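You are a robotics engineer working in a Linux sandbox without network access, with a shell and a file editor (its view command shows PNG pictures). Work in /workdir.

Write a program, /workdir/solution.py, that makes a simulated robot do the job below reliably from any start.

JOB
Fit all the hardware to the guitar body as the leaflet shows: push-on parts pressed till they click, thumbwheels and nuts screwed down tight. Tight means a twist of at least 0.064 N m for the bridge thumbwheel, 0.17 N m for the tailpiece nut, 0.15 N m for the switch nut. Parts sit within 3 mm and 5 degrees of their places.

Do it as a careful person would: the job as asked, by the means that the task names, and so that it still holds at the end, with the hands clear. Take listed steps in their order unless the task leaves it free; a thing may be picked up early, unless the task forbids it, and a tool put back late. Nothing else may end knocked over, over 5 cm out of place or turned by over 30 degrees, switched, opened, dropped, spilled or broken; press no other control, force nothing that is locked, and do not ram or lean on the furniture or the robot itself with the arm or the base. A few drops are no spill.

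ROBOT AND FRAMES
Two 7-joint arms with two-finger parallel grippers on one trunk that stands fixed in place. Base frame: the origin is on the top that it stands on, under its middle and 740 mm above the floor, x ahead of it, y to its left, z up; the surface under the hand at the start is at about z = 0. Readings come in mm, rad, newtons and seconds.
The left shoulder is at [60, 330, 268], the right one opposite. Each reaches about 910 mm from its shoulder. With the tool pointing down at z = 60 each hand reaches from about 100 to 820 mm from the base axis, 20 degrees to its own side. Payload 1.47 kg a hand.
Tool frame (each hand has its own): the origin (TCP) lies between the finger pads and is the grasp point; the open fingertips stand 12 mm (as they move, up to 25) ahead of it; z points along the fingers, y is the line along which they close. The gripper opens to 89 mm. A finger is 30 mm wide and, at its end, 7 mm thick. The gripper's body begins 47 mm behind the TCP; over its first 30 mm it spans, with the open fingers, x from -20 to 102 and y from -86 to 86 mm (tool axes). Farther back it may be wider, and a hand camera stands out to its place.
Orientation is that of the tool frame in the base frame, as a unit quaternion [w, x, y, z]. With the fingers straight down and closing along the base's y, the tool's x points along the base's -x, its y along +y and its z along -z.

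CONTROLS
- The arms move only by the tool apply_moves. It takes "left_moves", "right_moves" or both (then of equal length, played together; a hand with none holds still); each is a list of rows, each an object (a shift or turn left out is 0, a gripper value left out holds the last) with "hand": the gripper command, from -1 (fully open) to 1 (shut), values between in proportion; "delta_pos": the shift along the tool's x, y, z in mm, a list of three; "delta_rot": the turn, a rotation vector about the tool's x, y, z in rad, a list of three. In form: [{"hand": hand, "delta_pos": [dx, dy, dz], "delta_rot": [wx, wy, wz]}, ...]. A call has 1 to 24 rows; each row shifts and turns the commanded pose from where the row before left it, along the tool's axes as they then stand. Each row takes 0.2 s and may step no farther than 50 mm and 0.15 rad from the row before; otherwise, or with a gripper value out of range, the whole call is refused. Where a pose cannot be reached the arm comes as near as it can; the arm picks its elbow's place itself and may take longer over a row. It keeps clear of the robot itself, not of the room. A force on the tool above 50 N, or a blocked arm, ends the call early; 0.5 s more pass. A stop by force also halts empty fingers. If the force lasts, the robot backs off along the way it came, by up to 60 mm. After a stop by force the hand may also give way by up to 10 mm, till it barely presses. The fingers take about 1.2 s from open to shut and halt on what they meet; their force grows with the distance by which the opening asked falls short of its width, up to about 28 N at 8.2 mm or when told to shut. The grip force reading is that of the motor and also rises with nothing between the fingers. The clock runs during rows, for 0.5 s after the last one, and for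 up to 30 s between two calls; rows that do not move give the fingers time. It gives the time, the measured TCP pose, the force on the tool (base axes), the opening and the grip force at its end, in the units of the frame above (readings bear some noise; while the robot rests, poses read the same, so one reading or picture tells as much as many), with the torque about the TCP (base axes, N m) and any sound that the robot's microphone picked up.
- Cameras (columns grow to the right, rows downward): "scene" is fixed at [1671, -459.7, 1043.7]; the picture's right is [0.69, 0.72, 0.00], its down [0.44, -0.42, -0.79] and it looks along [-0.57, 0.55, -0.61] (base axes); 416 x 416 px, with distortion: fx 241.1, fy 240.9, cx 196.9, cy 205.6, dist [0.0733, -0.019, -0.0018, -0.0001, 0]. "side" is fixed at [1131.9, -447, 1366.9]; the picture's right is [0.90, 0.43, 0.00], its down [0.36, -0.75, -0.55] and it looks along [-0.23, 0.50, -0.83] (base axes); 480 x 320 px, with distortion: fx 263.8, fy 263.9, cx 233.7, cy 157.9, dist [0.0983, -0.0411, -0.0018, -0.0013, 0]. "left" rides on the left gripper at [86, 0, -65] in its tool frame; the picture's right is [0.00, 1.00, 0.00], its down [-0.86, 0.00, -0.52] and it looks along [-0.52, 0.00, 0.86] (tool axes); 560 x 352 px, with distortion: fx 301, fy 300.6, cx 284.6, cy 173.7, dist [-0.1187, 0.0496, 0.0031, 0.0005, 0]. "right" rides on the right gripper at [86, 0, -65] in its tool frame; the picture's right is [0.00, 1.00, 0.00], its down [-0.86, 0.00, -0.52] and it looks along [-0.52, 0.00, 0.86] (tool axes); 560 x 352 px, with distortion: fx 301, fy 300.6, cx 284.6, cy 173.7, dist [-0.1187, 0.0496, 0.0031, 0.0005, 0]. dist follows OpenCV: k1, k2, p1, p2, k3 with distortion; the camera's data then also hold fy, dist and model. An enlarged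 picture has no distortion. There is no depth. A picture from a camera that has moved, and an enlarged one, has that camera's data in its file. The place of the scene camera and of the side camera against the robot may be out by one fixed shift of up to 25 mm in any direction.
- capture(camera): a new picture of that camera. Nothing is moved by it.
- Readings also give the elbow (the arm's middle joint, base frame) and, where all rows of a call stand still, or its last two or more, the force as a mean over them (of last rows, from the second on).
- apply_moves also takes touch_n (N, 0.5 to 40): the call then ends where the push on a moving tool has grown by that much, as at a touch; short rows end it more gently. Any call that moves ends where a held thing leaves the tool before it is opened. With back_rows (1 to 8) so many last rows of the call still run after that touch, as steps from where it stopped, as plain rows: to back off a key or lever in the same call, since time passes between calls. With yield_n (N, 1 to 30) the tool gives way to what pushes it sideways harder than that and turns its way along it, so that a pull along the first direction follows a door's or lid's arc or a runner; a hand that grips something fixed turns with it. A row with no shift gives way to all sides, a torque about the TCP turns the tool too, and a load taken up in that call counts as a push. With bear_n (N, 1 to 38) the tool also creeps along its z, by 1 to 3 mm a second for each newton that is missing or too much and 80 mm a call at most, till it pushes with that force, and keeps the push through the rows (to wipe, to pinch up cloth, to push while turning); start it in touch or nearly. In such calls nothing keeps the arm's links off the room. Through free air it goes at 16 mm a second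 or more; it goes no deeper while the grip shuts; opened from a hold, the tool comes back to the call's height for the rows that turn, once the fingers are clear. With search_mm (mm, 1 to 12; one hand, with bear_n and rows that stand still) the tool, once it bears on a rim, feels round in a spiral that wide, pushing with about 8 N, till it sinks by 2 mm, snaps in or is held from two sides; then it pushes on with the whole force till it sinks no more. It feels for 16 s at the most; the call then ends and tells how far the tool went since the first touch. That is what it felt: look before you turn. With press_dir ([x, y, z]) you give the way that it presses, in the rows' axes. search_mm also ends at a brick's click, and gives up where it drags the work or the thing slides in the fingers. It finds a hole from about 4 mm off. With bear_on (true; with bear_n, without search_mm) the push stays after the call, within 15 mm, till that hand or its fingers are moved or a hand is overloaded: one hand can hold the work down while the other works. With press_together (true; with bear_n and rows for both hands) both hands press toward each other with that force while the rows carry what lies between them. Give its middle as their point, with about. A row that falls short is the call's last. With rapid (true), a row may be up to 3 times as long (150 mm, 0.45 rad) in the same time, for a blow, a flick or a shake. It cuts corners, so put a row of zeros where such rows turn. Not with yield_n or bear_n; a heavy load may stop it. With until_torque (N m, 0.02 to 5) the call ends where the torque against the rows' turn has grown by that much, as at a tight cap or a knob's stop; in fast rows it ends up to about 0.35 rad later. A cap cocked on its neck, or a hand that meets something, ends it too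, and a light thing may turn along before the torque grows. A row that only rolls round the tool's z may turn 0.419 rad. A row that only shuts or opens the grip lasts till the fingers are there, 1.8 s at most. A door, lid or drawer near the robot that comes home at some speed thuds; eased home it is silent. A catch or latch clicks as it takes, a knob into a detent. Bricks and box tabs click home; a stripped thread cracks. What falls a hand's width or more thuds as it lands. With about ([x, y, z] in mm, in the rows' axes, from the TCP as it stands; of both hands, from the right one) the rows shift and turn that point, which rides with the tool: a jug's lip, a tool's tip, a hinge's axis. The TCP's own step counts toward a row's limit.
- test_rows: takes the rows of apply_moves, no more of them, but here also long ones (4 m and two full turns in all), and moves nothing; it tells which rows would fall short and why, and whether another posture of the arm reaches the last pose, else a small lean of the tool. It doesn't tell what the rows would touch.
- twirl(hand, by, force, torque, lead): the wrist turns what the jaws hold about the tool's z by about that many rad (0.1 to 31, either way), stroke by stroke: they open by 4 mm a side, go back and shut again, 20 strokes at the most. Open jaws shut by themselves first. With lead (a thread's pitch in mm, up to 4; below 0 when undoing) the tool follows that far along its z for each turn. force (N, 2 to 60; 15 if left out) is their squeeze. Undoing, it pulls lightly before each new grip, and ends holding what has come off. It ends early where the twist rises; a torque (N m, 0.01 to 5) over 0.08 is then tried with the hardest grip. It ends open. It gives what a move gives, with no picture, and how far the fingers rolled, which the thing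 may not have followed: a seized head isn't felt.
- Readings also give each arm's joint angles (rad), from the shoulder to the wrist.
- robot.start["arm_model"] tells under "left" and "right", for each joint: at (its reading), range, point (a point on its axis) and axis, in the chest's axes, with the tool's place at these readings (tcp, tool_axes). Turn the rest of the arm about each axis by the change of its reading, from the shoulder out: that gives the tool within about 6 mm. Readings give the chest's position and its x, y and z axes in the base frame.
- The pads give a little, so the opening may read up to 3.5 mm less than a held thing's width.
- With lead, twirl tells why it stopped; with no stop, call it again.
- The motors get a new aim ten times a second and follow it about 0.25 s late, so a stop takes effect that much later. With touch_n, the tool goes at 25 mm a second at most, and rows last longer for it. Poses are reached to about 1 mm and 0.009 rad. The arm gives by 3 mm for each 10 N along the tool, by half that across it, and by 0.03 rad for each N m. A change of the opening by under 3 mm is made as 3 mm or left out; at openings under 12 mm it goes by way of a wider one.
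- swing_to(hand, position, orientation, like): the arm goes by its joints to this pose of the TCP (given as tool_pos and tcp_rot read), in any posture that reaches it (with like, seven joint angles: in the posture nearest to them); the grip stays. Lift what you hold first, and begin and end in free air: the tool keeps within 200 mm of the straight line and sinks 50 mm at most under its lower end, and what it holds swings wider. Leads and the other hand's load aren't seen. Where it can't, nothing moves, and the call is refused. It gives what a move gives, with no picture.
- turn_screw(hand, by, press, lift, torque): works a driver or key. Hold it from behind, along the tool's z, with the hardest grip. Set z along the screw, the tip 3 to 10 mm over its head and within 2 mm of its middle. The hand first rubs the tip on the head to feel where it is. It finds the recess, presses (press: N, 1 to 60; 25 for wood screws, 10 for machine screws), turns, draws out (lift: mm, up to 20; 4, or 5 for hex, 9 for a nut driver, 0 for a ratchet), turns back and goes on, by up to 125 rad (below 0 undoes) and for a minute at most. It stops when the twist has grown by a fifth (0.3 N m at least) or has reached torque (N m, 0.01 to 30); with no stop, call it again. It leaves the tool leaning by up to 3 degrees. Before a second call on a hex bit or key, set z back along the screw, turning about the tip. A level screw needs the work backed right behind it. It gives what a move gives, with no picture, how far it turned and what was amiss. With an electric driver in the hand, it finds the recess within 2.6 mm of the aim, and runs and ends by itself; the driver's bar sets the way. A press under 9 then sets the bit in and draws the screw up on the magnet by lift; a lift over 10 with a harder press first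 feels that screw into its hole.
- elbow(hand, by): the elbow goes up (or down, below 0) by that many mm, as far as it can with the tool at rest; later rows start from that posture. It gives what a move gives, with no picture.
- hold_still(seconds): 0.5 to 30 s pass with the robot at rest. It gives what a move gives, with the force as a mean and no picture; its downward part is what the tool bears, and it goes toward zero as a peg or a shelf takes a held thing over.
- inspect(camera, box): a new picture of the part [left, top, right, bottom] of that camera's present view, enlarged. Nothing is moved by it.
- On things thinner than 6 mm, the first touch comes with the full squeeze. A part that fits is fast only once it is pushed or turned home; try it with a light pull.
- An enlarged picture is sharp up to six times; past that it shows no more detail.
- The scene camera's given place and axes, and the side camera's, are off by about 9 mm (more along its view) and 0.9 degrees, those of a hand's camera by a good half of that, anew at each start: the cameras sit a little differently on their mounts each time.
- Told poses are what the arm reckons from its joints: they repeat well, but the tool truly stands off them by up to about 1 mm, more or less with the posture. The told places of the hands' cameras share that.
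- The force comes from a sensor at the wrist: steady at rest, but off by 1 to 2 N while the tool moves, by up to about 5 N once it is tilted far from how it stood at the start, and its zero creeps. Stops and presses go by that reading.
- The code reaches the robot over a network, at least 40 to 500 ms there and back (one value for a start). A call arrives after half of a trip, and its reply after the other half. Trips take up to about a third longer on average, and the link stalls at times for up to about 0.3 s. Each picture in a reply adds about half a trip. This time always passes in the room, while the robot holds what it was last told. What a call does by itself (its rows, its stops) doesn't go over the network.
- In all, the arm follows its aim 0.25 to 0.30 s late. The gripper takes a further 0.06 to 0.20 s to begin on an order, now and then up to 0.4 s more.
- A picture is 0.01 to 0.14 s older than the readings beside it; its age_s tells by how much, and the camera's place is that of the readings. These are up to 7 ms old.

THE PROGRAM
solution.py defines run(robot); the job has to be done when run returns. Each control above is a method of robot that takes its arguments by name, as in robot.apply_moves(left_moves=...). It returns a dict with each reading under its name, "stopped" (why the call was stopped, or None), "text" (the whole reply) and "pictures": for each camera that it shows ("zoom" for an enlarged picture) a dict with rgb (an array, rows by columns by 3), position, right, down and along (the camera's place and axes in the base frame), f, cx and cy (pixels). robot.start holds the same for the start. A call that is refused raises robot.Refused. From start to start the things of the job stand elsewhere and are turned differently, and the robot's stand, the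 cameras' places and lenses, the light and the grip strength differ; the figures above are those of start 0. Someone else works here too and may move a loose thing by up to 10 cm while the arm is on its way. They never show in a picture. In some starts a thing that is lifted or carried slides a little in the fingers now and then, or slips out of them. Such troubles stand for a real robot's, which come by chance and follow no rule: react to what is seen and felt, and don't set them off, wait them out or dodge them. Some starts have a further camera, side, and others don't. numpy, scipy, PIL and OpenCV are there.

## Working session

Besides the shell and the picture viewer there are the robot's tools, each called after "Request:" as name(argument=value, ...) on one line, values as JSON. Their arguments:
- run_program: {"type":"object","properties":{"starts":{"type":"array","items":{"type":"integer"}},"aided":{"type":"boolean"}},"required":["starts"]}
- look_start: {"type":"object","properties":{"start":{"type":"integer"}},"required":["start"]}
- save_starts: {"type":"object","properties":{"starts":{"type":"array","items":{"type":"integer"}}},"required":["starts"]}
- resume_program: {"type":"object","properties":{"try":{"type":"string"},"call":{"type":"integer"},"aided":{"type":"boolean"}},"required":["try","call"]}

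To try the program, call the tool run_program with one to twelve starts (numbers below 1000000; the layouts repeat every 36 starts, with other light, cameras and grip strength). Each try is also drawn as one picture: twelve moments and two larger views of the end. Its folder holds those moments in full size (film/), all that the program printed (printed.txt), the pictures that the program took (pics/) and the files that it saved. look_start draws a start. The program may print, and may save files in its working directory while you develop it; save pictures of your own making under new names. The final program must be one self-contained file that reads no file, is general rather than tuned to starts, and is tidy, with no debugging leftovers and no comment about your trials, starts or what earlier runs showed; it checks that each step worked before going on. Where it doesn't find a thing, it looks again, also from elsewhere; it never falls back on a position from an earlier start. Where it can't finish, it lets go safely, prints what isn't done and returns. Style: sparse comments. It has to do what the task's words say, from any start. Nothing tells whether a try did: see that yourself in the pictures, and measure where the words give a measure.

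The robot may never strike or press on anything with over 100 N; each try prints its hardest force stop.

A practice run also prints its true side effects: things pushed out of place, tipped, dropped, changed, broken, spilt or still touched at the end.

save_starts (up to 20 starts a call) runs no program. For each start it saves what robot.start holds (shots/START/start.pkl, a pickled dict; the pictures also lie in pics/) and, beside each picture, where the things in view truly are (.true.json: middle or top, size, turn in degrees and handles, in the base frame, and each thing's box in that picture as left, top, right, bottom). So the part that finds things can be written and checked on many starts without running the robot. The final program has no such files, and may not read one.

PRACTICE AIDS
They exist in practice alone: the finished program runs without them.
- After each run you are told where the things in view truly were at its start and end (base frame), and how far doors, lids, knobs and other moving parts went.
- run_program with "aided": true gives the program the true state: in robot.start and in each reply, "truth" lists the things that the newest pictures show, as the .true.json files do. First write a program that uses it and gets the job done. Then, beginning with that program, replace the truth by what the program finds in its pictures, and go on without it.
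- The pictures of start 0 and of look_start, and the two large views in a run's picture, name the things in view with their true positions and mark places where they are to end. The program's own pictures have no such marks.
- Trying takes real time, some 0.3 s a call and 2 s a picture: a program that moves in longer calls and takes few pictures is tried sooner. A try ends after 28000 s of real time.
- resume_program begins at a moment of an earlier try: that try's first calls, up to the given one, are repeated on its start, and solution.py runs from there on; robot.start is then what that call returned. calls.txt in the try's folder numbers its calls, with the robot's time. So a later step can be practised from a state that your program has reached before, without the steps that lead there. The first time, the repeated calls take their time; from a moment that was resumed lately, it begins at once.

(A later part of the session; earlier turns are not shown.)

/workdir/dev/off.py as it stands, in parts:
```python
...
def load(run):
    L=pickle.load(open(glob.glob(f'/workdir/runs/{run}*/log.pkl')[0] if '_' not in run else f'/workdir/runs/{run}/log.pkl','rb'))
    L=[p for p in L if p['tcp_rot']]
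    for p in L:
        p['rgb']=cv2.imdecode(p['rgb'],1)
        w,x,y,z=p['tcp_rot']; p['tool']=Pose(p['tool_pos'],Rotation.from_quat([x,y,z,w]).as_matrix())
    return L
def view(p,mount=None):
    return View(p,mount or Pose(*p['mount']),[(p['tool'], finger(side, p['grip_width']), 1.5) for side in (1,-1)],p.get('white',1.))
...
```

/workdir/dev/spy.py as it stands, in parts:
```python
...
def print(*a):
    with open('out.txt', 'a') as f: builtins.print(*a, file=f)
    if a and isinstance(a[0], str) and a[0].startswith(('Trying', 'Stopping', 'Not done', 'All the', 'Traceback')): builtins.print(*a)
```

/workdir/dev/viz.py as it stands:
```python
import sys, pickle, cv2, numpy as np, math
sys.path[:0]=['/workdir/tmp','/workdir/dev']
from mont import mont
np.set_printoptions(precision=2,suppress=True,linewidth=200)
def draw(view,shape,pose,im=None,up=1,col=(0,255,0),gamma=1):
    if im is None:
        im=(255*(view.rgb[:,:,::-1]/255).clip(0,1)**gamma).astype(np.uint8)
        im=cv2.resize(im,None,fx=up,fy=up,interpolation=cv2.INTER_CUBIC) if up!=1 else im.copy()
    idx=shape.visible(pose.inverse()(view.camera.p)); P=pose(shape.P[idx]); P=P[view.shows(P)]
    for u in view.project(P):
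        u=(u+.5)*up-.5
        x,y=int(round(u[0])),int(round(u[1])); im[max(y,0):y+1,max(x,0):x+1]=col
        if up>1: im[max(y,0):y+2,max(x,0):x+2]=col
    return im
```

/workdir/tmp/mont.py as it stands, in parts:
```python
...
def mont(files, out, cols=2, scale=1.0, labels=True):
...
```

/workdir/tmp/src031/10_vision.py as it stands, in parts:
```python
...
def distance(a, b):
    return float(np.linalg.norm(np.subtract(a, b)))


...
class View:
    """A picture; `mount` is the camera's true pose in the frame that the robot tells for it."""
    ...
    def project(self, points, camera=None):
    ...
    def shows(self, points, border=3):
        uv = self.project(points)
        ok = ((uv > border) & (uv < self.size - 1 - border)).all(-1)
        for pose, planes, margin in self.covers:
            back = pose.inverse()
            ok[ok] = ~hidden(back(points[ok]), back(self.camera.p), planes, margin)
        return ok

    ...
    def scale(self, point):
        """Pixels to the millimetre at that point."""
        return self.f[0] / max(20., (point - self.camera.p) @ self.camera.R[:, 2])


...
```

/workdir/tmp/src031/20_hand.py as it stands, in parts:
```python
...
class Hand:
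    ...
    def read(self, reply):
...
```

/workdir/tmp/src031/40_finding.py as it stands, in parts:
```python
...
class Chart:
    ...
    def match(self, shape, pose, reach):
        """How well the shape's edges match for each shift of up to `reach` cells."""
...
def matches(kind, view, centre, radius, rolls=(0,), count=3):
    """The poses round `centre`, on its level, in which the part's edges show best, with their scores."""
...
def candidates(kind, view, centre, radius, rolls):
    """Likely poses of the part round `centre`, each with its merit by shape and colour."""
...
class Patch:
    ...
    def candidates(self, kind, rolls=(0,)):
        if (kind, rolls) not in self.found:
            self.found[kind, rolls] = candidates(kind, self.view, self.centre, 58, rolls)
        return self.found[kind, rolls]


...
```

View /workdir/tmp/a.png

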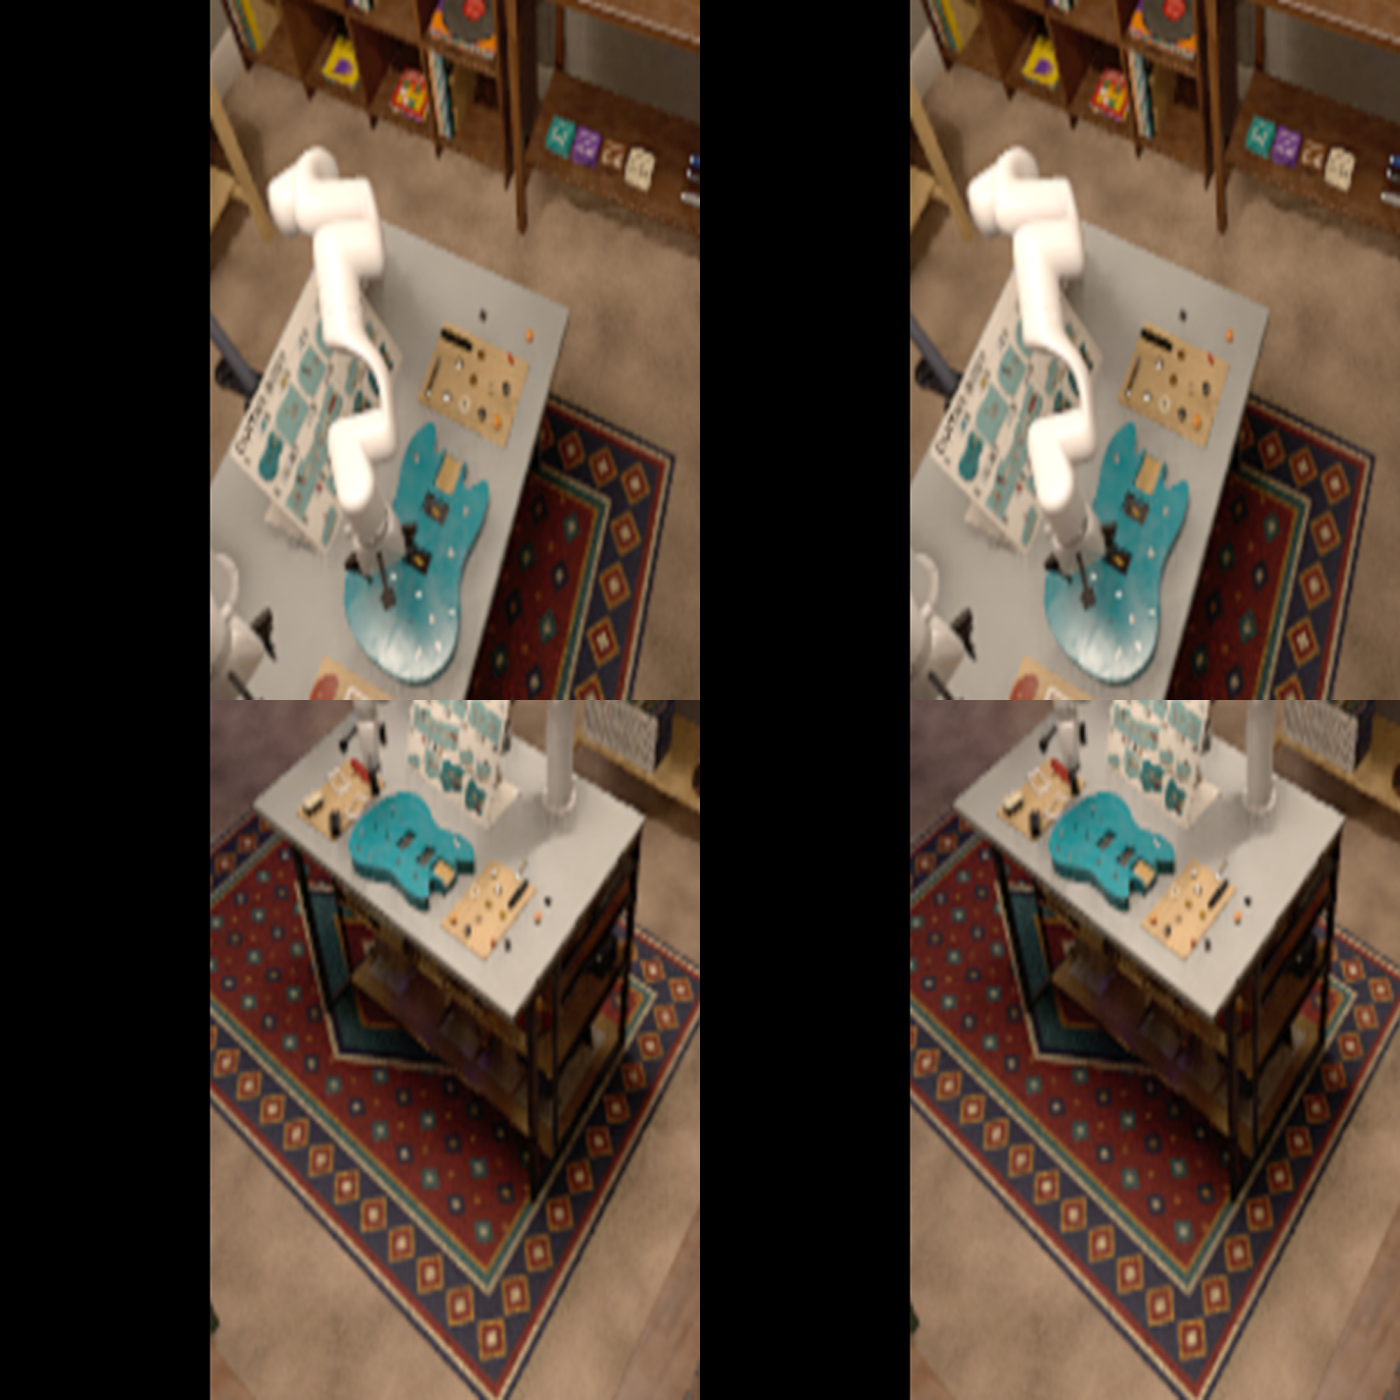

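```bash
cd /workdir && ls shots | tr '\n' ' '; python3 - <<'E'
import json,glob
for s in sorted(map(int,__import__('os').listdir('shots'))):
    for f in sorted(glob.glob(f'shots/{s}/**/*scene*.true.json',recursive=True))[:1]:
        t=json.load(open(f)); t=t['things'] if isinstance(t,dict) else t
        print(s,[{k:v for k,v in o.items() if k not in('box','name')} for o in t if 'leaf' in o['name'] or 'stand' in o['name']],[o['centre'] for o in t if 'guitar body' in o['name']])
print([o['name'] for o in t])
E
```

```text
0 1 10 11 12 13 14 15 16 17 18 19 2 20 21 22 23 24 25 26 27 28 29 3 30 31 32 33 34 35 4 5 6 7 8 9 0 [] [[539.0, -35.0, 35.0]]
1 [] [[504.0, 33.0, 35.0]]
2 [] [[508.0, 23.0, 35.0]]
3 [] [[517.0, 27.0, 35.0]]
4 [] [[519.0, 33.0, 35.0]]
5 [] [[509.0, 34.0, 35.0]]
6 [] [[537.0, -84.0, 35.0]]
7 [] [[514.0, 31.0, 35.0]]
8 [] [[524.0, -67.0, 35.0]]
9 [] [[537.0, -76.0, 35.0]]
10 [] [[523.0, -61.0, 35.0]]
11 [] [[522.0, -67.0, 35.0]]
12 [] [[508.0, 21.0, 35.0]]
13 [] [[515.0, 24.0, 35.0]]
14 [] [[541.0, 25.0, 35.0]]
15 [] [[508.0, -72.0, 35.0]]
16 [] [[518.0, -30.0, 35.0]]
17 [] [[525.0, -71.0, 35.0]]
18 [] [[528.0, -68.0, 35.0]]
19 [] [[544.0, 44.0, 35.0]]
20 [] [[517.0, 31.0, 35.0]]
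21 [] [[538.0, -66.0, 35.0]]
22 [] [[527.0, -81.0, 35.0]]
23 [] [[515.0, -76.0, 35.0]]
24 [] [[525.0, -64.0, 35.0]]
25 [] [[523.0, 40.0, 35.0]]
26 [] [[529.0, -64.0, 35.0]]
27 [] [[530.0, -66.0, 35.0]]
28 [] [[534.0, -69.0, 35.0]]
29 [] [[530.0, 26.0, 35.0]]
30 [] [[523.0, -86.0, 35.0]]
31 [] [[509.0, -22.0, 35.0]]
32 [] [[525.0, 21.0, 35.0]]
33 [] [[525.0, -65.0, 35.0]]
34 [] [[529.0, 44.0, 35.0]]
35 [] [[533.0, 21.0, 35.0]]
['guitar body', 'saddle bridge', 'tailpiece', 'switch washer', 'black pickup', 'pickup ring', 'cream pickup', 'pickup ring', 'bridge thumbwheel', 'tailpiece nut', 'bridge thumbwheel', 'tailpiece nut', 'volume knob', 'volume knob', 'tone knob', 'tone knob']
```

```bash
cd /workdir && ls shots/6 shots/6/pics; python3 - <<'E'
import json,glob,os
for s in sorted(map(int,os.listdir('shots'))):
    got=None
    for f in sorted(glob.glob(f'shots/{s}/**/*.true.json',recursive=True)):
        t=json.load(open(f)); t=t['things'] if isinstance(t,dict) else t
        for o in t:
            if 'leaf' in o['name'] or 'stand' in o['name']: got={k:v for k,v in o.items() if k!='box'}
    print(s,got)
E
grep -rhoi "[a-z ]*leaflet[a-z ]* middle [^;]*" runs/*/printed.txt | sort | uniq | head
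```

```text
shots/6:
pics
start.pkl

shots/6/pics:
000_left.json
000_left.png
000_left.true.json
000_right.json
000_right.png
000_right.true.json
000_scene.json
000_scene.png
000_scene.true.json
000_side.json
000_side.png
000_side.true.json
0 None
1 None
2 None
3 None
4 None
5 None
6 None
7 None
8 None
9 None
10 None
11 None
12 None
13 None
14 None
15 None
16 None
17 None
18 None
19 None
20 None
21 None
22 None
23 None
24 None
25 None
26 None
27 None
28 None
29 None
30 None
31 None
32 None
33 None
34 None
35 None
```

```bash
cd /workdir && export OMP_NUM_THREADS=1 && python3 - <<'E'
import json,glob,os,pickle
names={}
for f in glob.glob('shots/*/pics/*.true.json')+glob.glob('start0/pics/*.json'):
    t=json.load(open(f))
    if isinstance(t,dict) and 'things' not in t: continue
    t=t['things'] if isinstance(t,dict) else t
    for o in t: names.setdefault(o['name'],[]).append((f.split('/')[1],o))
print({k:len(v) for k,v in names.items()})
for k,v in names.items():
    if not any(w in k for w in ('pick','knob','switch','bridge','tail','guitar body','board')):
        seen=set()
        for s,o in v:
            if s not in seen: seen.add(s); print(k,s,{a:b for a,b in o.items() if a not in('box','name')})
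E
python3 -c "
import cv2,numpy as np,os
ims=[]
for s in (6,12,26,19,20,0):
    f=f'shots/{s}/pics/000_scene.png'; im=cv2.imread(f); print(s,im.shape)
    ims.append(cv2.resize((255*(im/255)**.7).astype('uint8'),(600,600),interpolation=cv2.INTER_CUBIC))
cv2.imwrite('tmp/a.png',np.vstack([np.hstack(ims[:3]),np.hstack(ims[3:])]))"
```

```text
{'guitar body': 144, 'saddle bridge': 144, 'tailpiece': 144, 'switch washer': 144, 'black pickup': 144, 'pickup ring': 288, 'cream pickup': 144, 'bridge thumbwheel': 288, 'tailpiece nut': 288, 'volume knob': 288, 'tone knob': 288}
6 (416, 416, 3)
12 (416, 416, 3)
26 (416, 416, 3)
19 (416, 416, 3)
20 (416, 416, 3)
0 (416, 416, 3)
```

View /workdir/tmp/a.png

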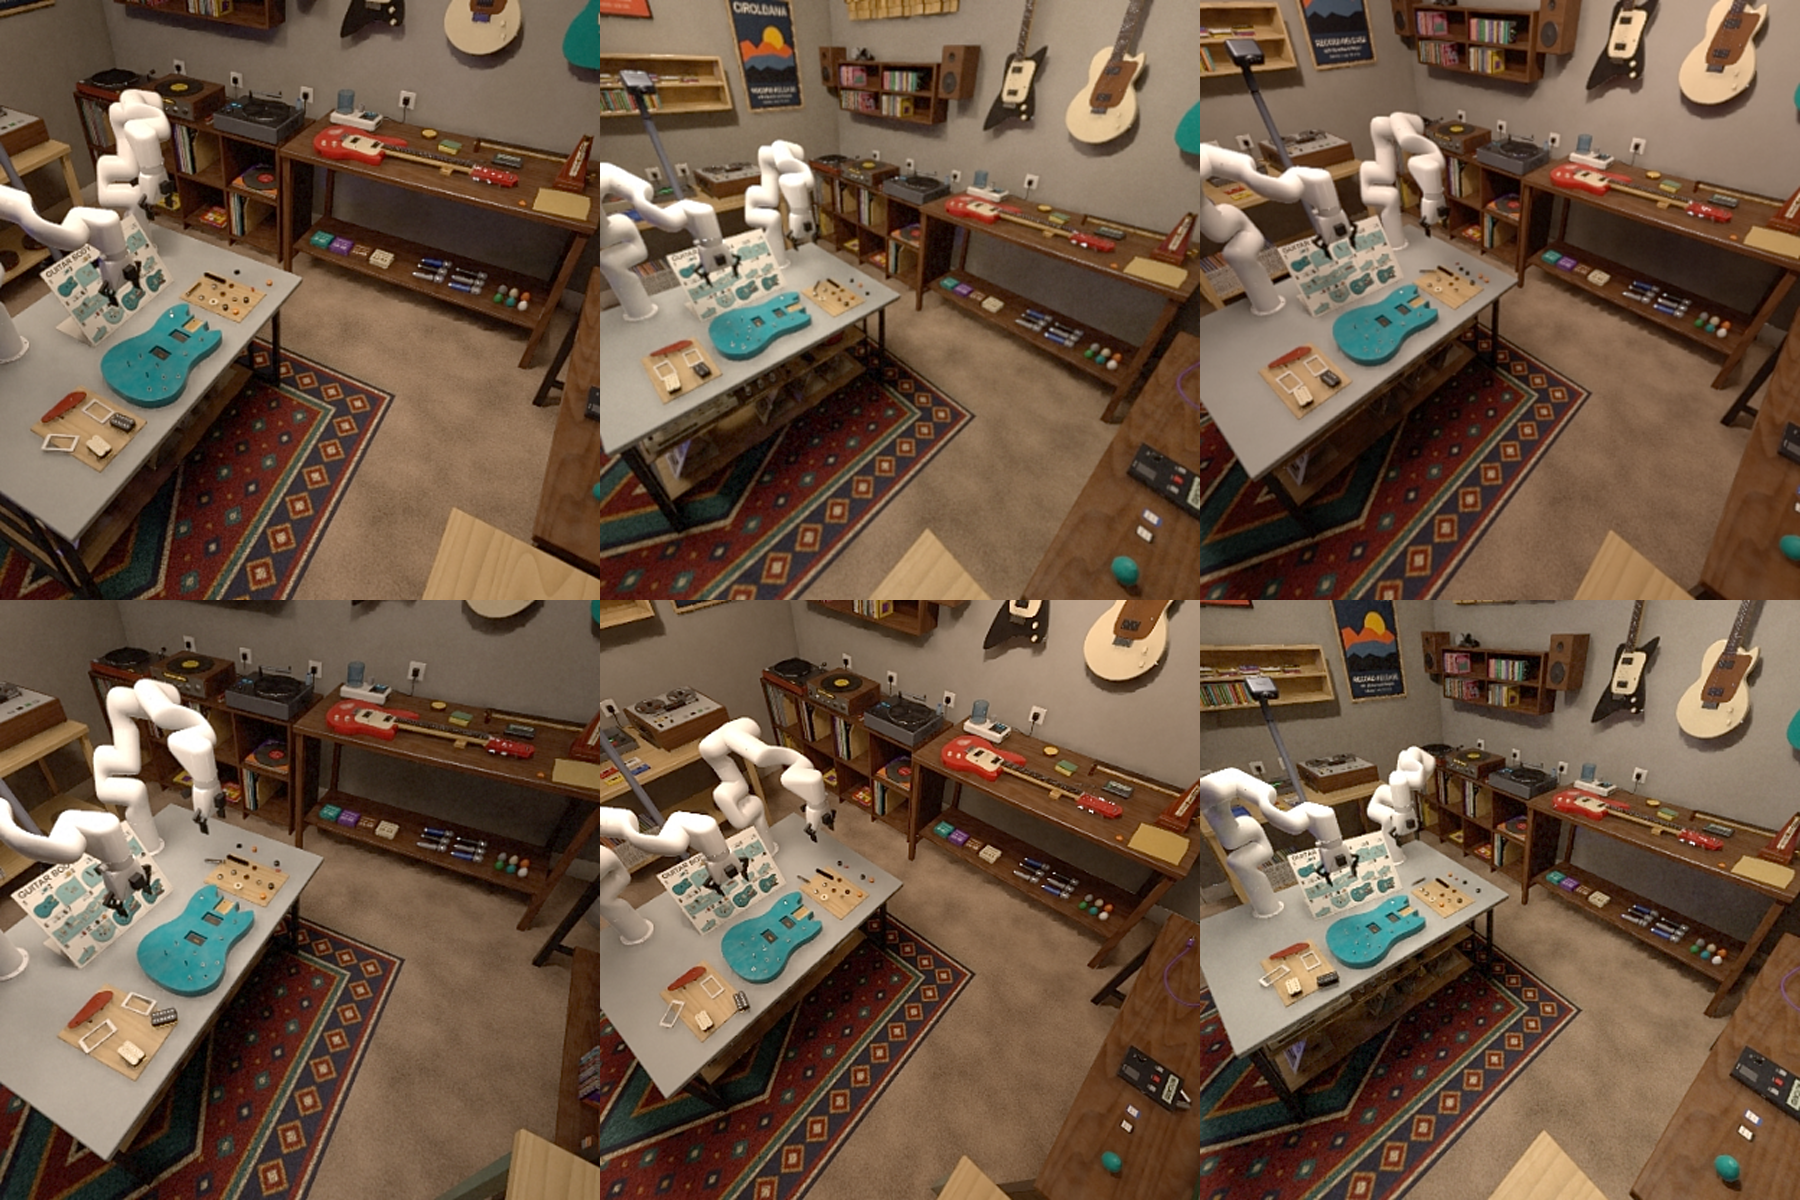

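```bash
cd /workdir && cat > solution.py <<'E'
import numpy as np, math, re
from scipy.spatial.transform import Rotation as Ro
def run(robot):
    def show(tag, r, h):
        x=[l[-12:] for l in r['text'].split('\n') if 'leant' in l]
        print(tag, r[h+'_tool_pos'], r[h+'_elbow'], x or '', (r['stopped'] or '')[:70]); return x
    def quat(yaw):
        R=Ro.from_rotvec([0,0,yaw]).as_matrix()@np.diag([-1.,1,-1]); x,y,z,w=Ro.from_matrix(R).as_quat(); return [w,x,y,z]
    def park(h):
        s=1 if h=='left' else -1
        robot.swing_to(hand=h,position=[380,430*s,260],orientation=quat(math.pi+.3*s),like=[0,0,0,1.8,0,1.3,0])
    park('left'); park('right')
    h,p,like='left',[495,-157,170],[0.49,0.7,0.55,1.3,-0.44,1.17,0]
    az=math.atan2(p[1]-330,p[0]-60)
    r=robot.swing_to(hand=h,position=p,orientation=quat(az+math.pi),like=like)
    r=robot.apply_moves(**{h+'_moves':[{'delta_pos':[0,0,35]}]*2}); show('at',r,h)
    try:
        for k in range(9):
            r=robot.elbow(hand=h,by=-10)
            if show('elbow',r,h):
                show('hold',robot.hold_still(seconds=2),h)
                if not show('hold',robot.hold_still(seconds=2),h): continue
                robot.inspect(camera='scene',box=[30,60,170,200]); break
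        for k in range(2): show('up',robot.elbow(hand=h,by=40),h)
    except robot.Refused as e: print(e)
E
```

```text
(no output)
```

Request:
run_program(starts=[150])

```text
start 150: the program ran to its end; ended at 23 s after 13 calls; force stops 0; side effects: none; picture: runs/033_start150/film.png
truly, at the start (base frame, mm): guitar body middle [537.0, -84.0, 35.0], turned 87.0 degrees; saddle bridge middle [408.0, 229.0, 16.0], turned 180.0 degrees; tailpiece middle [438.0, 327.0, 15.0], turned 90.0 degrees; switch washer middle [520.0, 205.0, 19.0], turned 90.0 degrees; black pickup middle [613.0, -369.0, 22.0], turned 96.0 degrees; pickup ring middle [512.0, -369.0, 12.0], turned 87.0 degrees; cream pickup middle [613.0, -461.0, 22.0], turned 82.0 degrees; pickup ring middle [500.0, -500.0, 12.0], turned -64.0 degrees; bridge thumbwheel middle [520.0, 265.0, 12.0], turned 90.0 degrees; tailpiece nut middle [464.0, 205.0, 16.0], turned 90.0 degrees; bridge thumbwheel middle [520.0, 323.0, 12.0], turned 90.0 degrees; tailpiece nut middle [468.0, 281.0, 16.0], turned 92.0 degrees; volume knob middle [622.0, 204.0, 17.0], turned -141.0 degrees; volume knob middle [638.0, 416.0, 9.0], turned 24.0 degrees; tone knob middle [619.0, 278.0, 17.0], turned -81.0 degrees; tone knob middle [575.0, 205.0, 17.0], turned 90.0 degrees
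truly, at the end (base frame, mm): guitar body middle [537.0, -84.0, 35.0], turned 87.0 degrees; saddle bridge middle [408.0, 229.0, 16.0], turned 180.0 degrees; tailpiece middle [438.0, 327.0, 15.0], turned 90.0 degrees; switch washer middle [520.0, 205.0, 19.0], turned 90.0 degrees; black pickup middle [613.0, -369.0, 22.0], turned 96.0 degrees; pickup ring middle [512.0, -369.0, 12.0], turned 87.0 degrees; cream pickup middle [613.0, -461.0, 22.0], turned 82.0 degrees; pickup ring middle [500.0, -500.0, 12.0], turned -64.0 degrees; bridge thumbwheel middle [520.0, 265.0, 12.0], turned 90.0 degrees; tailpiece nut middle [464.0, 205.0, 16.0], turned 90.0 degrees; bridge thumbwheel middle [520.0, 323.0, 12.0], turned 90.0 degrees; tailpiece nut middle [468.0, 281.0, 16.0], turned 92.0 degrees; volume knob middle [622.0, 204.0, 17.0], turned -141.0 degrees; volume knob middle [638.0, 416.0, 9.0], turned 24.0 degrees; tone knob middle [619.0, 278.0, 17.0], turned -81.0 degrees; tone knob middle [575.0, 205.0, 17.0], turned 90.0 degrees
at [495.8, -156.8, 100.6] [253.1, 179.9, 438.0]  
elbow [495.1, -156.8, 100.7] [267.9, 192.9, 431.1]  
elbow [495.2, -156.7, 100.3] [280.1, 202.1, 423.0]  
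elbow [495.1, -156.8, 100.5] [288.1, 208.2, 416.1]  
elbow [495.0, -157.0, 101.2] [297.9, 216.0, 406.1] [', up to 18 N'] 
hold [495.2, -157.1, 101.1] [297.9, 216.0, 406.1] [', up to 17 N'] 
hold [495.2, -157.1, 101.1] [297.9, 216.0, 406.1] [', up to 17 N'] 
up [495.2, -156.8, 99.9] [249.1, 176.9, 438.9] [', up to 17 N'] 
up [495.4, -156.7, 100.2] [219.9, 151.0, 444.1]
```

```bash
cd /workdir && ls runs/033_start150/pics runs/033_start150/film; python3 -c "
import cv2,glob,numpy as np
fs=sorted(glob.glob('runs/033_start150/pics/*zoom*.png'))+sorted(glob.glob('runs/033_start150/film/*'))[-3:-2]+sorted(glob.glob('runs/033_start150/pics/000_s*.png'))
ims=[cv2.imread(f) for f in fs]; print(fs,[i.shape for i in ims])
ims=[cv2.resize((255*(i/255)**.8).astype('uint8'),None,fx=640/i.shape[0],fy=640/i.shape[0],interpolation=cv2.INTER_CUBIC) for i in ims]
W=1700; rows=[np.hstack(ims[:2]),np.hstack(ims[2:])]
cv2.imwrite('tmp/a.png',np.vstack([np.pad(r[:,:W],((0,0),(0,max(0,W-r.shape[1])),(0,0))) for r in rows]))"
```

```text
runs/033_start150/film:
00_0s.png
01_0s.png
02_7s.png
03_7s.png
04_13s.png
05_13s.png
06_18s.png
07_18s.png
08_23s.png
09_23s.png
10_23s.png
11_23s.png

runs/033_start150/pics:
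000_left.json
000_left.png
000_right.json
000_right.png
000_scene.json
000_scene.png
000_side.json
000_side.png
014_zoom.json
014_zoom.png
['runs/033_start150/pics/014_zoom.png', 'runs/033_start150/film/09_23s.png', 'runs/033_start150/pics/000_scene.png', 'runs/033_start150/pics/000_side.png'] [(416, 416, 3), (400, 640, 3), (416, 416, 3), (320, 480, 3)]
```

View /workdir/tmp/a.png

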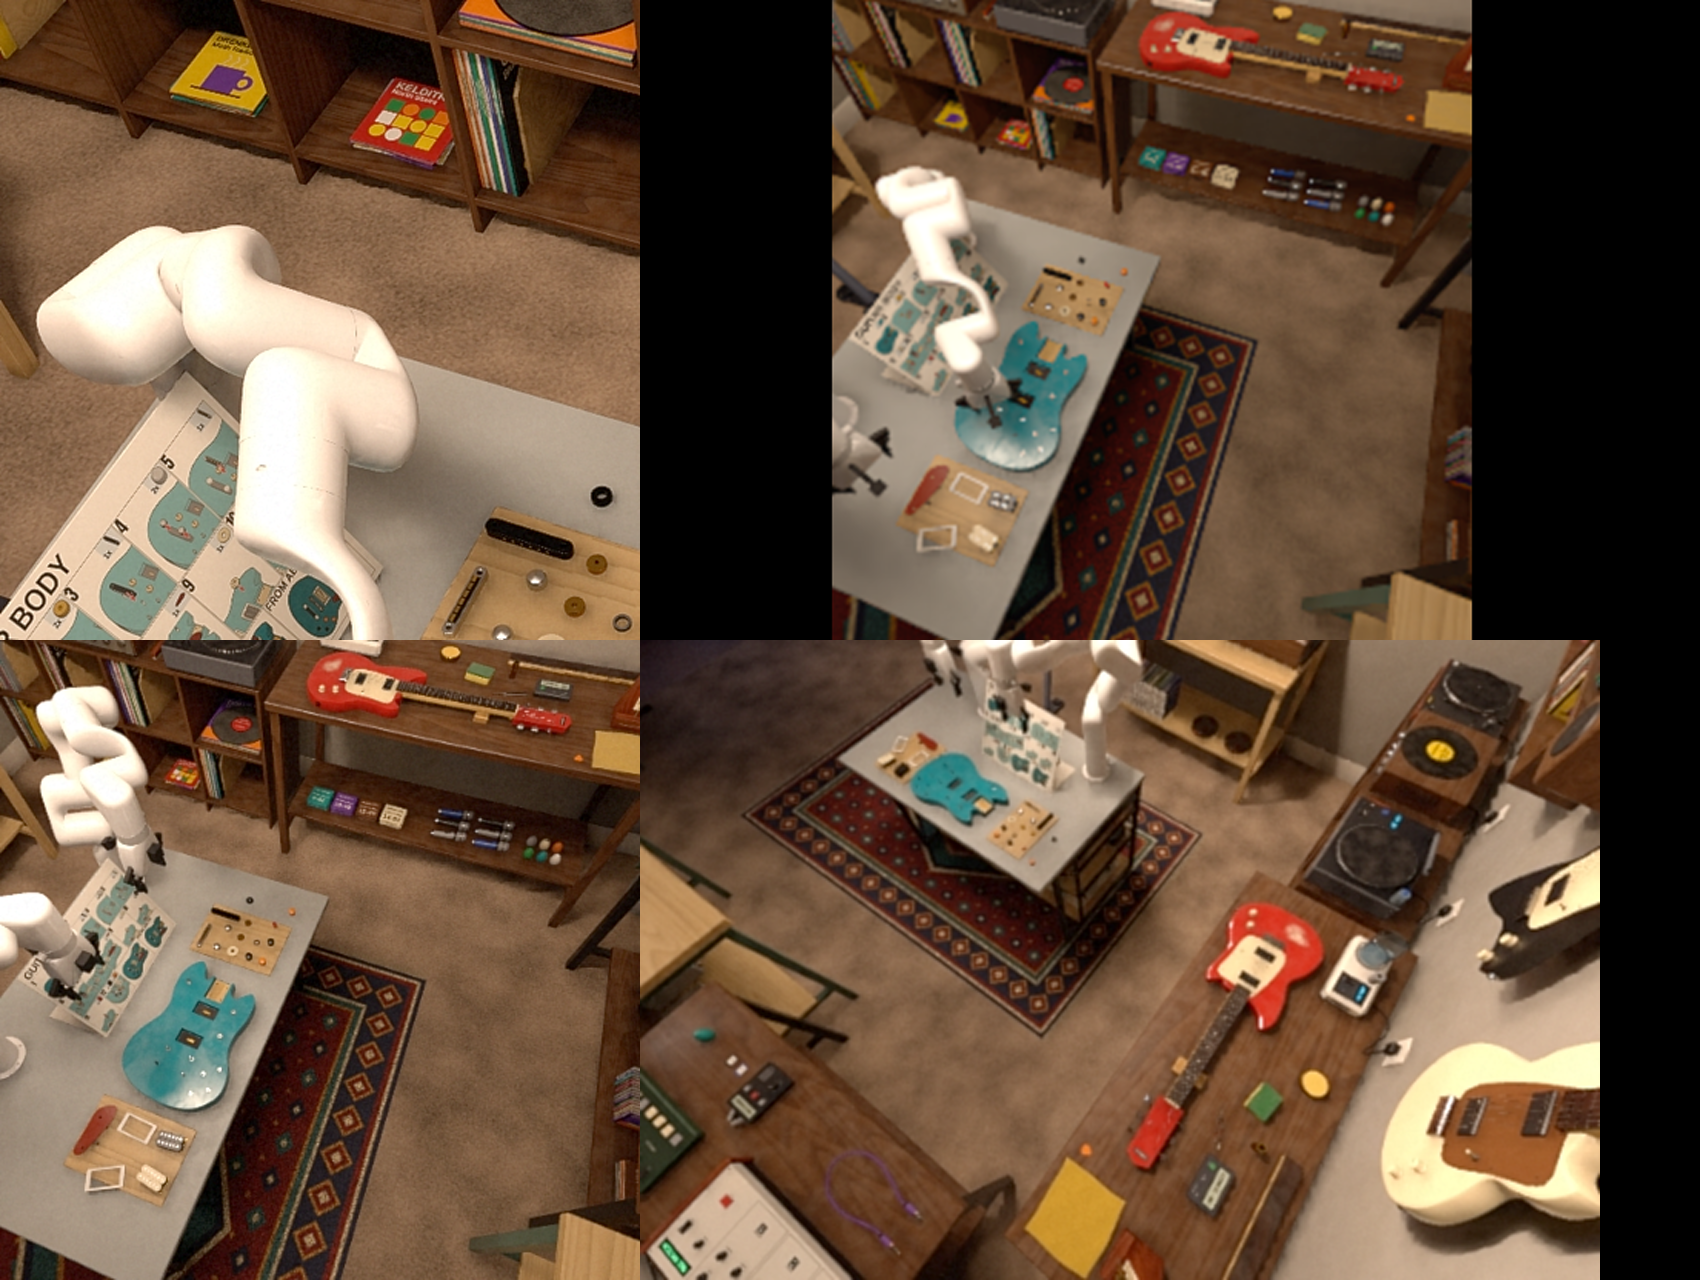

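```bash
cd /workdir && export OMP_NUM_THREADS=1 && cat runs/033_start150/pics/014_zoom.json runs/033_start150/pics/000_side.json; python3 -c "
import cv2,numpy as np
a=cv2.imread('runs/033_start150/pics/000_side.png')[0:100,150:260]; b=cv2.imread('runs/033_start150/pics/000_scene.png')[130:270,0:154]
cv2.imwrite('tmp/a.png',np.hstack([cv2.resize(a,None,fx=7,fy=7,interpolation=cv2.INTER_CUBIC),cv2.resize(b,None,fx=5,fy=5,interpolation=cv2.INTER_CUBIC)]))"; grep -l -i leaflet runs/*/out.txt runs/*/printed.txt 2>/dev/null | head -3; python3 - <<'E'
import pickle,glob
seen={}
for f in sorted(glob.glob('/workdir/runs/0[01]*/log.pkl')):
    try: L=pickle.load(open(f,'rb'))
    except Exception: continue
    for p in L:
        t=p.get('truth') or []
        for o in (t['things'] if isinstance(t,dict) else t):
            if any(w in o['name'] for w in ('leaf','stand','instr','easel','card')): seen.setdefault((f.split('/')[-2].split('start')[1],o['name']),{k:v for k,v in o.items() if k!='box'})
for k,v in seen.items(): print(k,v)
E
```

```text
{"position": [1035.3, -474.2, 1409.2], "right": [0.9387, 0.3447, 0.0], "down": [0.2974, -0.8099, -0.5055], "along": [-0.1743, 0.4745, -0.8628], "f": 1013.2, "cx": 495.1, "cy": 432.1, "age_s": 0.019}{"position": [1307.4, 1299.6, 1477.0], "right": [-0.5891, 0.808, 0.0], "down": [0.7435, 0.542, -0.3917], "along": [-0.3165, -0.2308, -0.9201], "f": 202.0, "cx": 233.7, "cy": 157.9, "fy": 202.1, "dist": [0.0983, -0.0411, -0.0018, -0.0013, 0], "model": "radial", "age_s": 0.042}('0', 'guitar leaflet') {'name': 'guitar leaflet', 'centre': [208.0, 11.0, 133.0], 'size': [420.0, 193.0, 265.0], 'yaw': 83.0, 'tilt': 0, 'foot_top_z': [0.0, 265.0]}
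('2', 'guitar leaflet') {'name': 'guitar leaflet', 'centre': [200.0, -2.0, 133.0], 'size': [420.0, 193.0, 265.0], 'yaw': 85.0, 'tilt': 0, 'foot_top_z': [0.0, 265.0]}
('14', 'guitar leaflet') {'name': 'guitar leaflet', 'centre': [204.0, -3.0, 133.0], 'size': [420.0, 193.0, 265.0], 'yaw': 83.0, 'tilt': 0, 'foot_top_z': [0.0, 265.0]}
('108', 'guitar leaflet') {'name': 'guitar leaflet', 'centre': [208.0, 11.0, 133.0], 'size': [420.0, 193.0, 265.0], 'yaw': 83.0, 'tilt': 0, 'foot_top_z': [0.0, 265.0]}
('13', 'guitar leaflet') {'name': 'guitar leaflet', 'centre': [208.0, 19.0, 133.0], 'size': [420.0, 193.0, 265.0], 'yaw': 97.0, 'tilt': 0, 'foot_top_z': [0.0, 265.0]}
('22', 'guitar leaflet') {'name': 'guitar leaflet', 'centre': [200.0, -75.0, 133.0], 'size': [420.0, 193.0, 265.0], 'yaw': 90.0, 'tilt': 0, 'foot_top_z': [0.0, 265.0]}
('27', 'guitar leaflet') {'name': 'guitar leaflet', 'centre': [208.0, -41.0, 133.0], 'size': [420.0, 193.0, 265.0], 'yaw': 93.0, 'tilt': 0, 'foot_top_z': [0.0, 265.0]}
('4', 'guitar leaflet') {'name': 'guitar leaflet', 'centre': [206.0, 30.0, 133.0], 'size': [420.0, 193.0, 265.0], 'yaw': 80.0, 'tilt': 0, 'foot_top_z': [0.0, 265.0]}
('65', 'guitar leaflet') {'name': 'guitar leaflet', 'centre': [203.0, -13.0, 133.0], 'size': [420.0, 193.0, 265.0], 'yaw': 93.0, 'tilt': 0, 'foot_top_z': [0.0, 265.0]}
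('9', 'guitar leaflet') {'name': 'guitar leaflet', 'centre': [207.0, -18.0, 133.0], 'size': [420.0, 193.0, 265.0], 'yaw': 99.0, 'tilt': 0, 'foot_top_z': [0.0, 265.0]}
('63', 'guitar leaflet') {'name': 'guitar leaflet', 'centre': [208.0, -41.0, 133.0], 'size': [420.0, 193.0, 265.0], 'yaw': 93.0, 'tilt': 0, 'foot_top_z': [0.0, 265.0]}
('36', 'guitar leaflet') {'name': 'guitar leaflet', 'centre': [208.0, 11.0, 133.0], 'size': [420.0, 193.0, 265.0], 'yaw': 83.0, 'tilt': 0, 'foot_top_z': [0.0, 265.0]}
('43', 'guitar leaflet') {'name': 'guitar leaflet', 'centre': [210.0, -2.0, 133.0], 'size': [420.0, 193.0, 265.0], 'yaw': 97.0, 'tilt': 0, 'foot_top_z': [0.0, 265.0]}
('44', 'guitar leaflet') {'name': 'guitar leaflet', 'centre': [214.0, -54.0, 133.0], 'size': [420.0, 193.0, 265.0], 'yaw': 83.0, 'tilt': 0, 'foot_top_z': [0.0, 265.0]}
('48', 'guitar leaflet') {'name': 'guitar leaflet', 'centre': [197.0, 40.0, 133.0], 'size': [420.0, 193.0, 265.0], 'yaw': 92.0, 'tilt': 0, 'foot_top_z': [0.0, 265.0]}
('52', 'guitar leaflet') {'name': 'guitar leaflet', 'centre': [201.0, -33.0, 133.0], 'size': [420.0, 193.0, 265.0], 'yaw': 102.0, 'tilt': 0, 'foot_top_z': [0.0, 265.0]}
('59', 'guitar leaflet') {'name': 'guitar leaflet', 'centre': [224.0, -55.0, 133.0], 'size': [420.0, 193.0, 265.0], 'yaw': 83.0, 'tilt': 0, 'foot_top_z': [0.0, 265.0]}
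```

View /workdir/tmp/a.png

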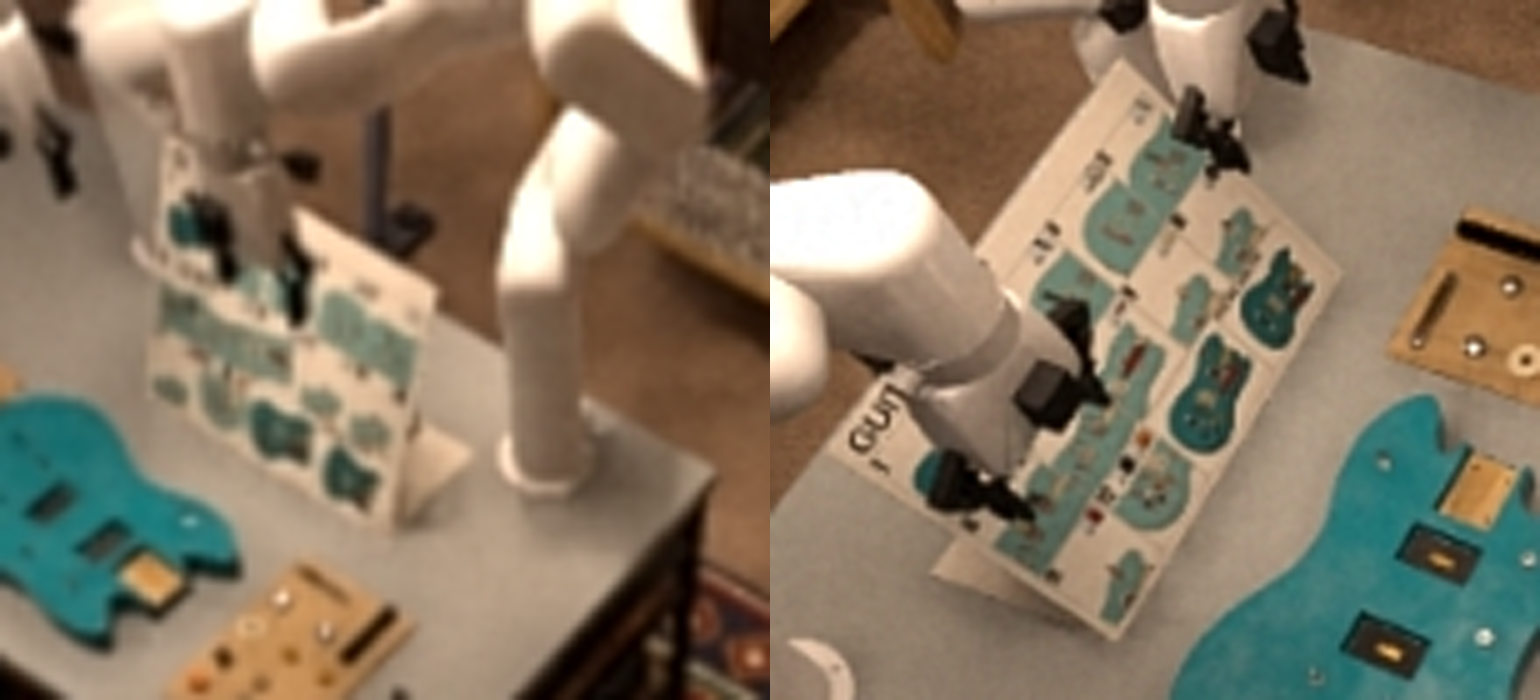

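```bash
cd /workdir && export OMP_NUM_THREADS=1 && grep " #4[6-8][0-9] t" runs/031_start156/out.txt | sed -n 6,22p | cut -c1-175; cat > tmp/t3.py <<'E'
exec(open('/workdir/dev/off.py').read())
import json
def V(f):
    d=json.load(open(f+'.json')); d['rgb']=cv2.imread(f+'.png')[:,:,::-1]; return View(d)
a,b=V('runs/033_start150/pics/000_side'),V('runs/033_start150/pics/000_scene')
def tri(pa,pb):
    pa=(np.array(pa)+.5)/7-.5+[150,0]; pb=(np.array(pb)-[770,0]+.5)/5-.5+[0,130]
    s=least_squares(lambda p:np.r_[a.project(p)-pa,b.project(p)-pb],[200,0,100]); return s.x,s.fun
print('top left',tri((437,293),(1122,58))); print('top right',tri((165,135),(826,447))); print('bottom left',tri((390,535),(1342,272))); print('bottom right',tri((147,395),(1117,638)))
E
python3 tmp/t3.py
```

```text
  #466 t=1075 apply_moves l  p=[618.0, 504.3, 119.4] F=[0.6, 0.3, 1.1] Mz=-0.02 w=34.9 g=0.1 e=502/-0.0 STOP:row 2 the arm was blocked (upper arm on something outside) ['the l
  #467 t=1076 apply_moves l  p=[618.4, 504.8, 165.4] F=[0.8, 0.5, 1.4] Mz=-0.02 w=34.9 g=0.0 e=511/-0.0  ['stops so far: 1']
  #468 t=1078 swing_to l {'position': [569.4683786844383, 491.42548425171054, 165.0]} p=[569.1, 491.4, 164.5] F=[0.4, 0.2, 1.1] Mz=-0.03 w=34.9 g=0.2 e=557/-0.0  ['stops so fa
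  #469 t=1078 apply_moves l  p=[569.8, 491.2, 158.4] F=[0.6, 0.2, 0.7] Mz=-0.03 w=34.9 g=0.0 e=556/-0.0  ['stops so far: 1']
  #471 t=1080 apply_moves l  p=[570.0, 491.1, 158.5] F=[0.6, 0.4, 1.1] Mz=-0.03 w=34.9 g=0.0 e=556/-0.0  ['stops so far: 1']
  #472 t=1080 apply_moves l  p=[570.3, 491.1, 165.3] F=[0.5, 0.5, 1.0] Mz=-0.05 w=34.9 g=0.1 e=557/-0.0  ['stops so far: 1']
  #473 t=1082 swing_to l {'position': [618.0576939038978, 504.38291824214525, 165.0]} p=[618.1, 504.5, 164.7] F=[0.3, 0.1, 1.3] Mz=-0.02 w=34.9 g=0.0 e=511/-0.0  ['stops so fa
  #474 t=1083 apply_moves l  p=[618.3, 504.2, 114.2] F=[0.7, 0.0, 1.3] Mz=-0.02 w=34.9 g=0.0 e=500/-0.0  ['stops so far: 1']
  #476 t=1084 apply_moves l  p=[617.9, 504.0, 114.2] F=[0.6, 0.2, 1.6] Mz=-0.02 w=34.9 g=0.2 e=501/-0.0  ['stops so far: 1']
  #477 t=1085 apply_moves l  p=[617.9, 504.0, 114.2] F=[0.5, 0.1, 1.3] Mz=-0.02 w=34.9 g=0.0 e=501/-0.0  ['stops so far: 1']
  #478 t=1086 apply_moves l  p=[617.4, 504.5, 73.9] F=[0.4, 0.2, 1.5] Mz=-0.01 w=34.9 g=0.1 e=488/-0.0  ['stops so far: 1']
  #479 t=1090 apply_moves l {'touch_n': 4} p=[616.2, 504.0, 27.1] F=[0.6, 0.1, 1.4] Mz=-0.02 w=34.9 g=0.0 e=472/-0.0  ['stops so far: 1']
  #480 t=1091 apply_moves l  p=[616.7, 504.0, 27.2] F=[0.4, 0.2, 1.2] Mz=-0.02 w=24.8 g=28.1 e=472/-0.0  ['stops so far: 1']
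  #481 t=1093 apply_moves l  p=[616.5, 504.6, 115.3] F=[0.6, 0.0, 1.0] Mz=-0.01 w=24.8 g=27.4 e=501/-0.0  ['stops so far: 1']
  #482 t=1095 apply_moves l  p=[425.0, 153.8, 115.7] F=[0.8, 0.4, 1.1] Mz=-0.02 w=24.8 g=27.8 e=563/0.3  ['stops so far: 1']
  #485 t=1097 apply_moves l  p=[423.9, 154.3, 106.3] F=[0.2, 0.3, 1.0] Mz=-0.02 w=24.8 g=28.1 e=562/0.4  ['stops so far: 1']
  #486 t=1098 apply_moves l  p=[424.5, 154.3, 101.2] F=[0.4, 0.1, 1.1] Mz=-0.02 w=24.8 g=27.8 e=562/0.4  ['stops so far: 1']
top left (array([185.3 , 255.72, 289.46]), array([-0.85,  1.18, -0.56, -0.52]))
top right (array([ 189.77, -152.59,  301.05]), array([-0.83,  1.13, -0.44, -0.41]))
bottom left (array([332.58, 254.84,  42.36]), array([-1.3 ,  1.64, -0.88, -0.69]))
bottom right (array([ 334.1 , -152.04,   46.39]), array([-0.65,  0.8 , -0.37, -0.29]))
```

```bash
cd /workdir && cat > tmp/t4.py <<'E'
import glob,re,sys
for f in sorted(glob.glob(f'/workdir/runs/{sys.argv[1]}*/out.txt')):
    part='begin'; low={}
    for l in open(f):
        m=re.match(r'#\d+ == (.*?) \[',l)
        if m: part=m.group(1)
        m=re.match(r' +#(\d+) t=\d+ (\w+) (\w) .*?p=\[(.*?)\].* e=(\d+)/(\S+)',l)
        if m and m.group(2)!='twirl':
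            p=eval(m.group(4)); e=int(m.group(5)); h=m.group(3)
            if e<425 and p[1]*(1 if h=='l' else -1)<250:
                k=(part,h)
                if e<low.get(k,(999,))[0]: low[k]=(e,m.group(6),[round(x) for x in p])
    print(f.split('/')[-2],'; '.join(f'{k[0]} {k[1]} {v[0]}/{v[1]} {v[2]}' for k,v in low.items()))
E
python3 tmp/t4.py 031
```

```text
031_start150 
031_start151 orange knob l 408/0.5 [597, -71, 74]
031_start154 tailpiece nut l 423/0.2 [483, -186, 88]
031_start155 tailpiece nut l 422/0.3 [479, -191, 88]
031_start156 orange knob l 409/0.5 [588, -82, 74]
031_start159 
031_start160 
031_start161 bridge l 418/0.3 [530, -147, 79]; switch tip l 422/0.0 [447, -90, 71]
031_start163 pickguard r 391/0.1 [632, 124, 77]; orange knob r 412/-0.1 [664, -29, 75]
031_start164 orange knob l 412/0.3 [600, -71, 75]
031_start168 
031_start169 pickguard r 417/0.1 [610, 120, 79]; orange knob l 407/0.4 [608, -60, 76]
```

```bash
cd /workdir && export OMP_NUM_THREADS=1 && cat > tmp/t5.py <<'E'
exec(open('/workdir/dev/off.py').read())
L=load('031_start160'); T=np.array([533.5,130.4,37.5]); ims=[]
for p in L:
    if not (113<=p['n']<=114 or 200<p['n']<=220 or 304<p['n']<=323): continue
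    v=view(p)
    if not v.shows(T[None])[0]: continue
    out=[]
    for z in (8,26,42):
        e=v.camera.p; c=e+(T-e)*(z+11-e[2])/(T-e)[2]; c[2]=z
        t0=time.time(); C=candidates(WHEEL,v,c+[20,15,0],58,WHEEL.rolls); M=matches(WHEEL,v,c+[20,15,0],58,WHEEL.rolls,10)
        out.append((z,[(i,round(float(m),2)) for i,(m,q) in enumerate(C) if distance(q(WHEEL.middle)[:2],c[:2])<8],[(i,round(float(m),2)) for i,(m,q) in enumerate(M) if distance(q(WHEEL.middle)[:2],c[:2])<8]))
    print(p['n'],round(v.scale(T),2),out)
    u=v.project(T).astype(int); im=np.pad(p['rgb'][:,:,::-1],((60,60),(60,60),(0,0)))[u[1]:u[1]+120,u[0]:u[0]+120]; ims.append(cv2.resize(im,(300,300)))
mont(ims,'/workdir/tmp/a.png',4,1)
E
python3 tmp/t5.py
```

```text
113 1.28 [(8, [], [(10, 0.21)]), (26, [], [(9, 0.23)]), (42, [], [(10, 0.22)])]
114 1.28 [(8, [], [(10, 0.21)]), (26, [], []), (42, [], [(10, 0.22), (12, 0.2)])]
203 1.44 [(8, [(0, 0.65), (1, 0.54)], [(0, 0.31), (1, 0.24)]), (26, [(0, 0.56), (1, 0.53)], [(0, 0.3), (1, 0.23)]), (42, [(0, 0.52), (1, 0.51)], [(0, 0.26), (1, 0.2)])]
206 1.39 [(8, [], []), (26, [], [(4, 0.33)]), (42, [(0, 0.62)], [(2, 0.34)])]
216 1.44 [(8, [], []), (26, [], []), (42, [(0, 0.68)], [])]
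219 1.38 [(8, [(2, 0.53), (3, 0.3)], [(2, 0.4), (4, 0.29)]), (26, [(1, 0.57), (3, 0.34)], [(2, 0.42), (4, 0.32)]), (42, [(1, 0.55), (3, 0.33)], [(2, 0.41), (3, 0.33)])]
310 1.36 [(8, [], [(4, 0.21)]), (26, [], []), (42, [], [])]
322 1.35 [(8, [(0, 0.54), (3, 0.33)], [(4, 0.31)]), (26, [(2, 0.39)], [(3, 0.34)]), (42, [(2, 0.4)], [(2, 0.36), (4, 0.32)])]
```

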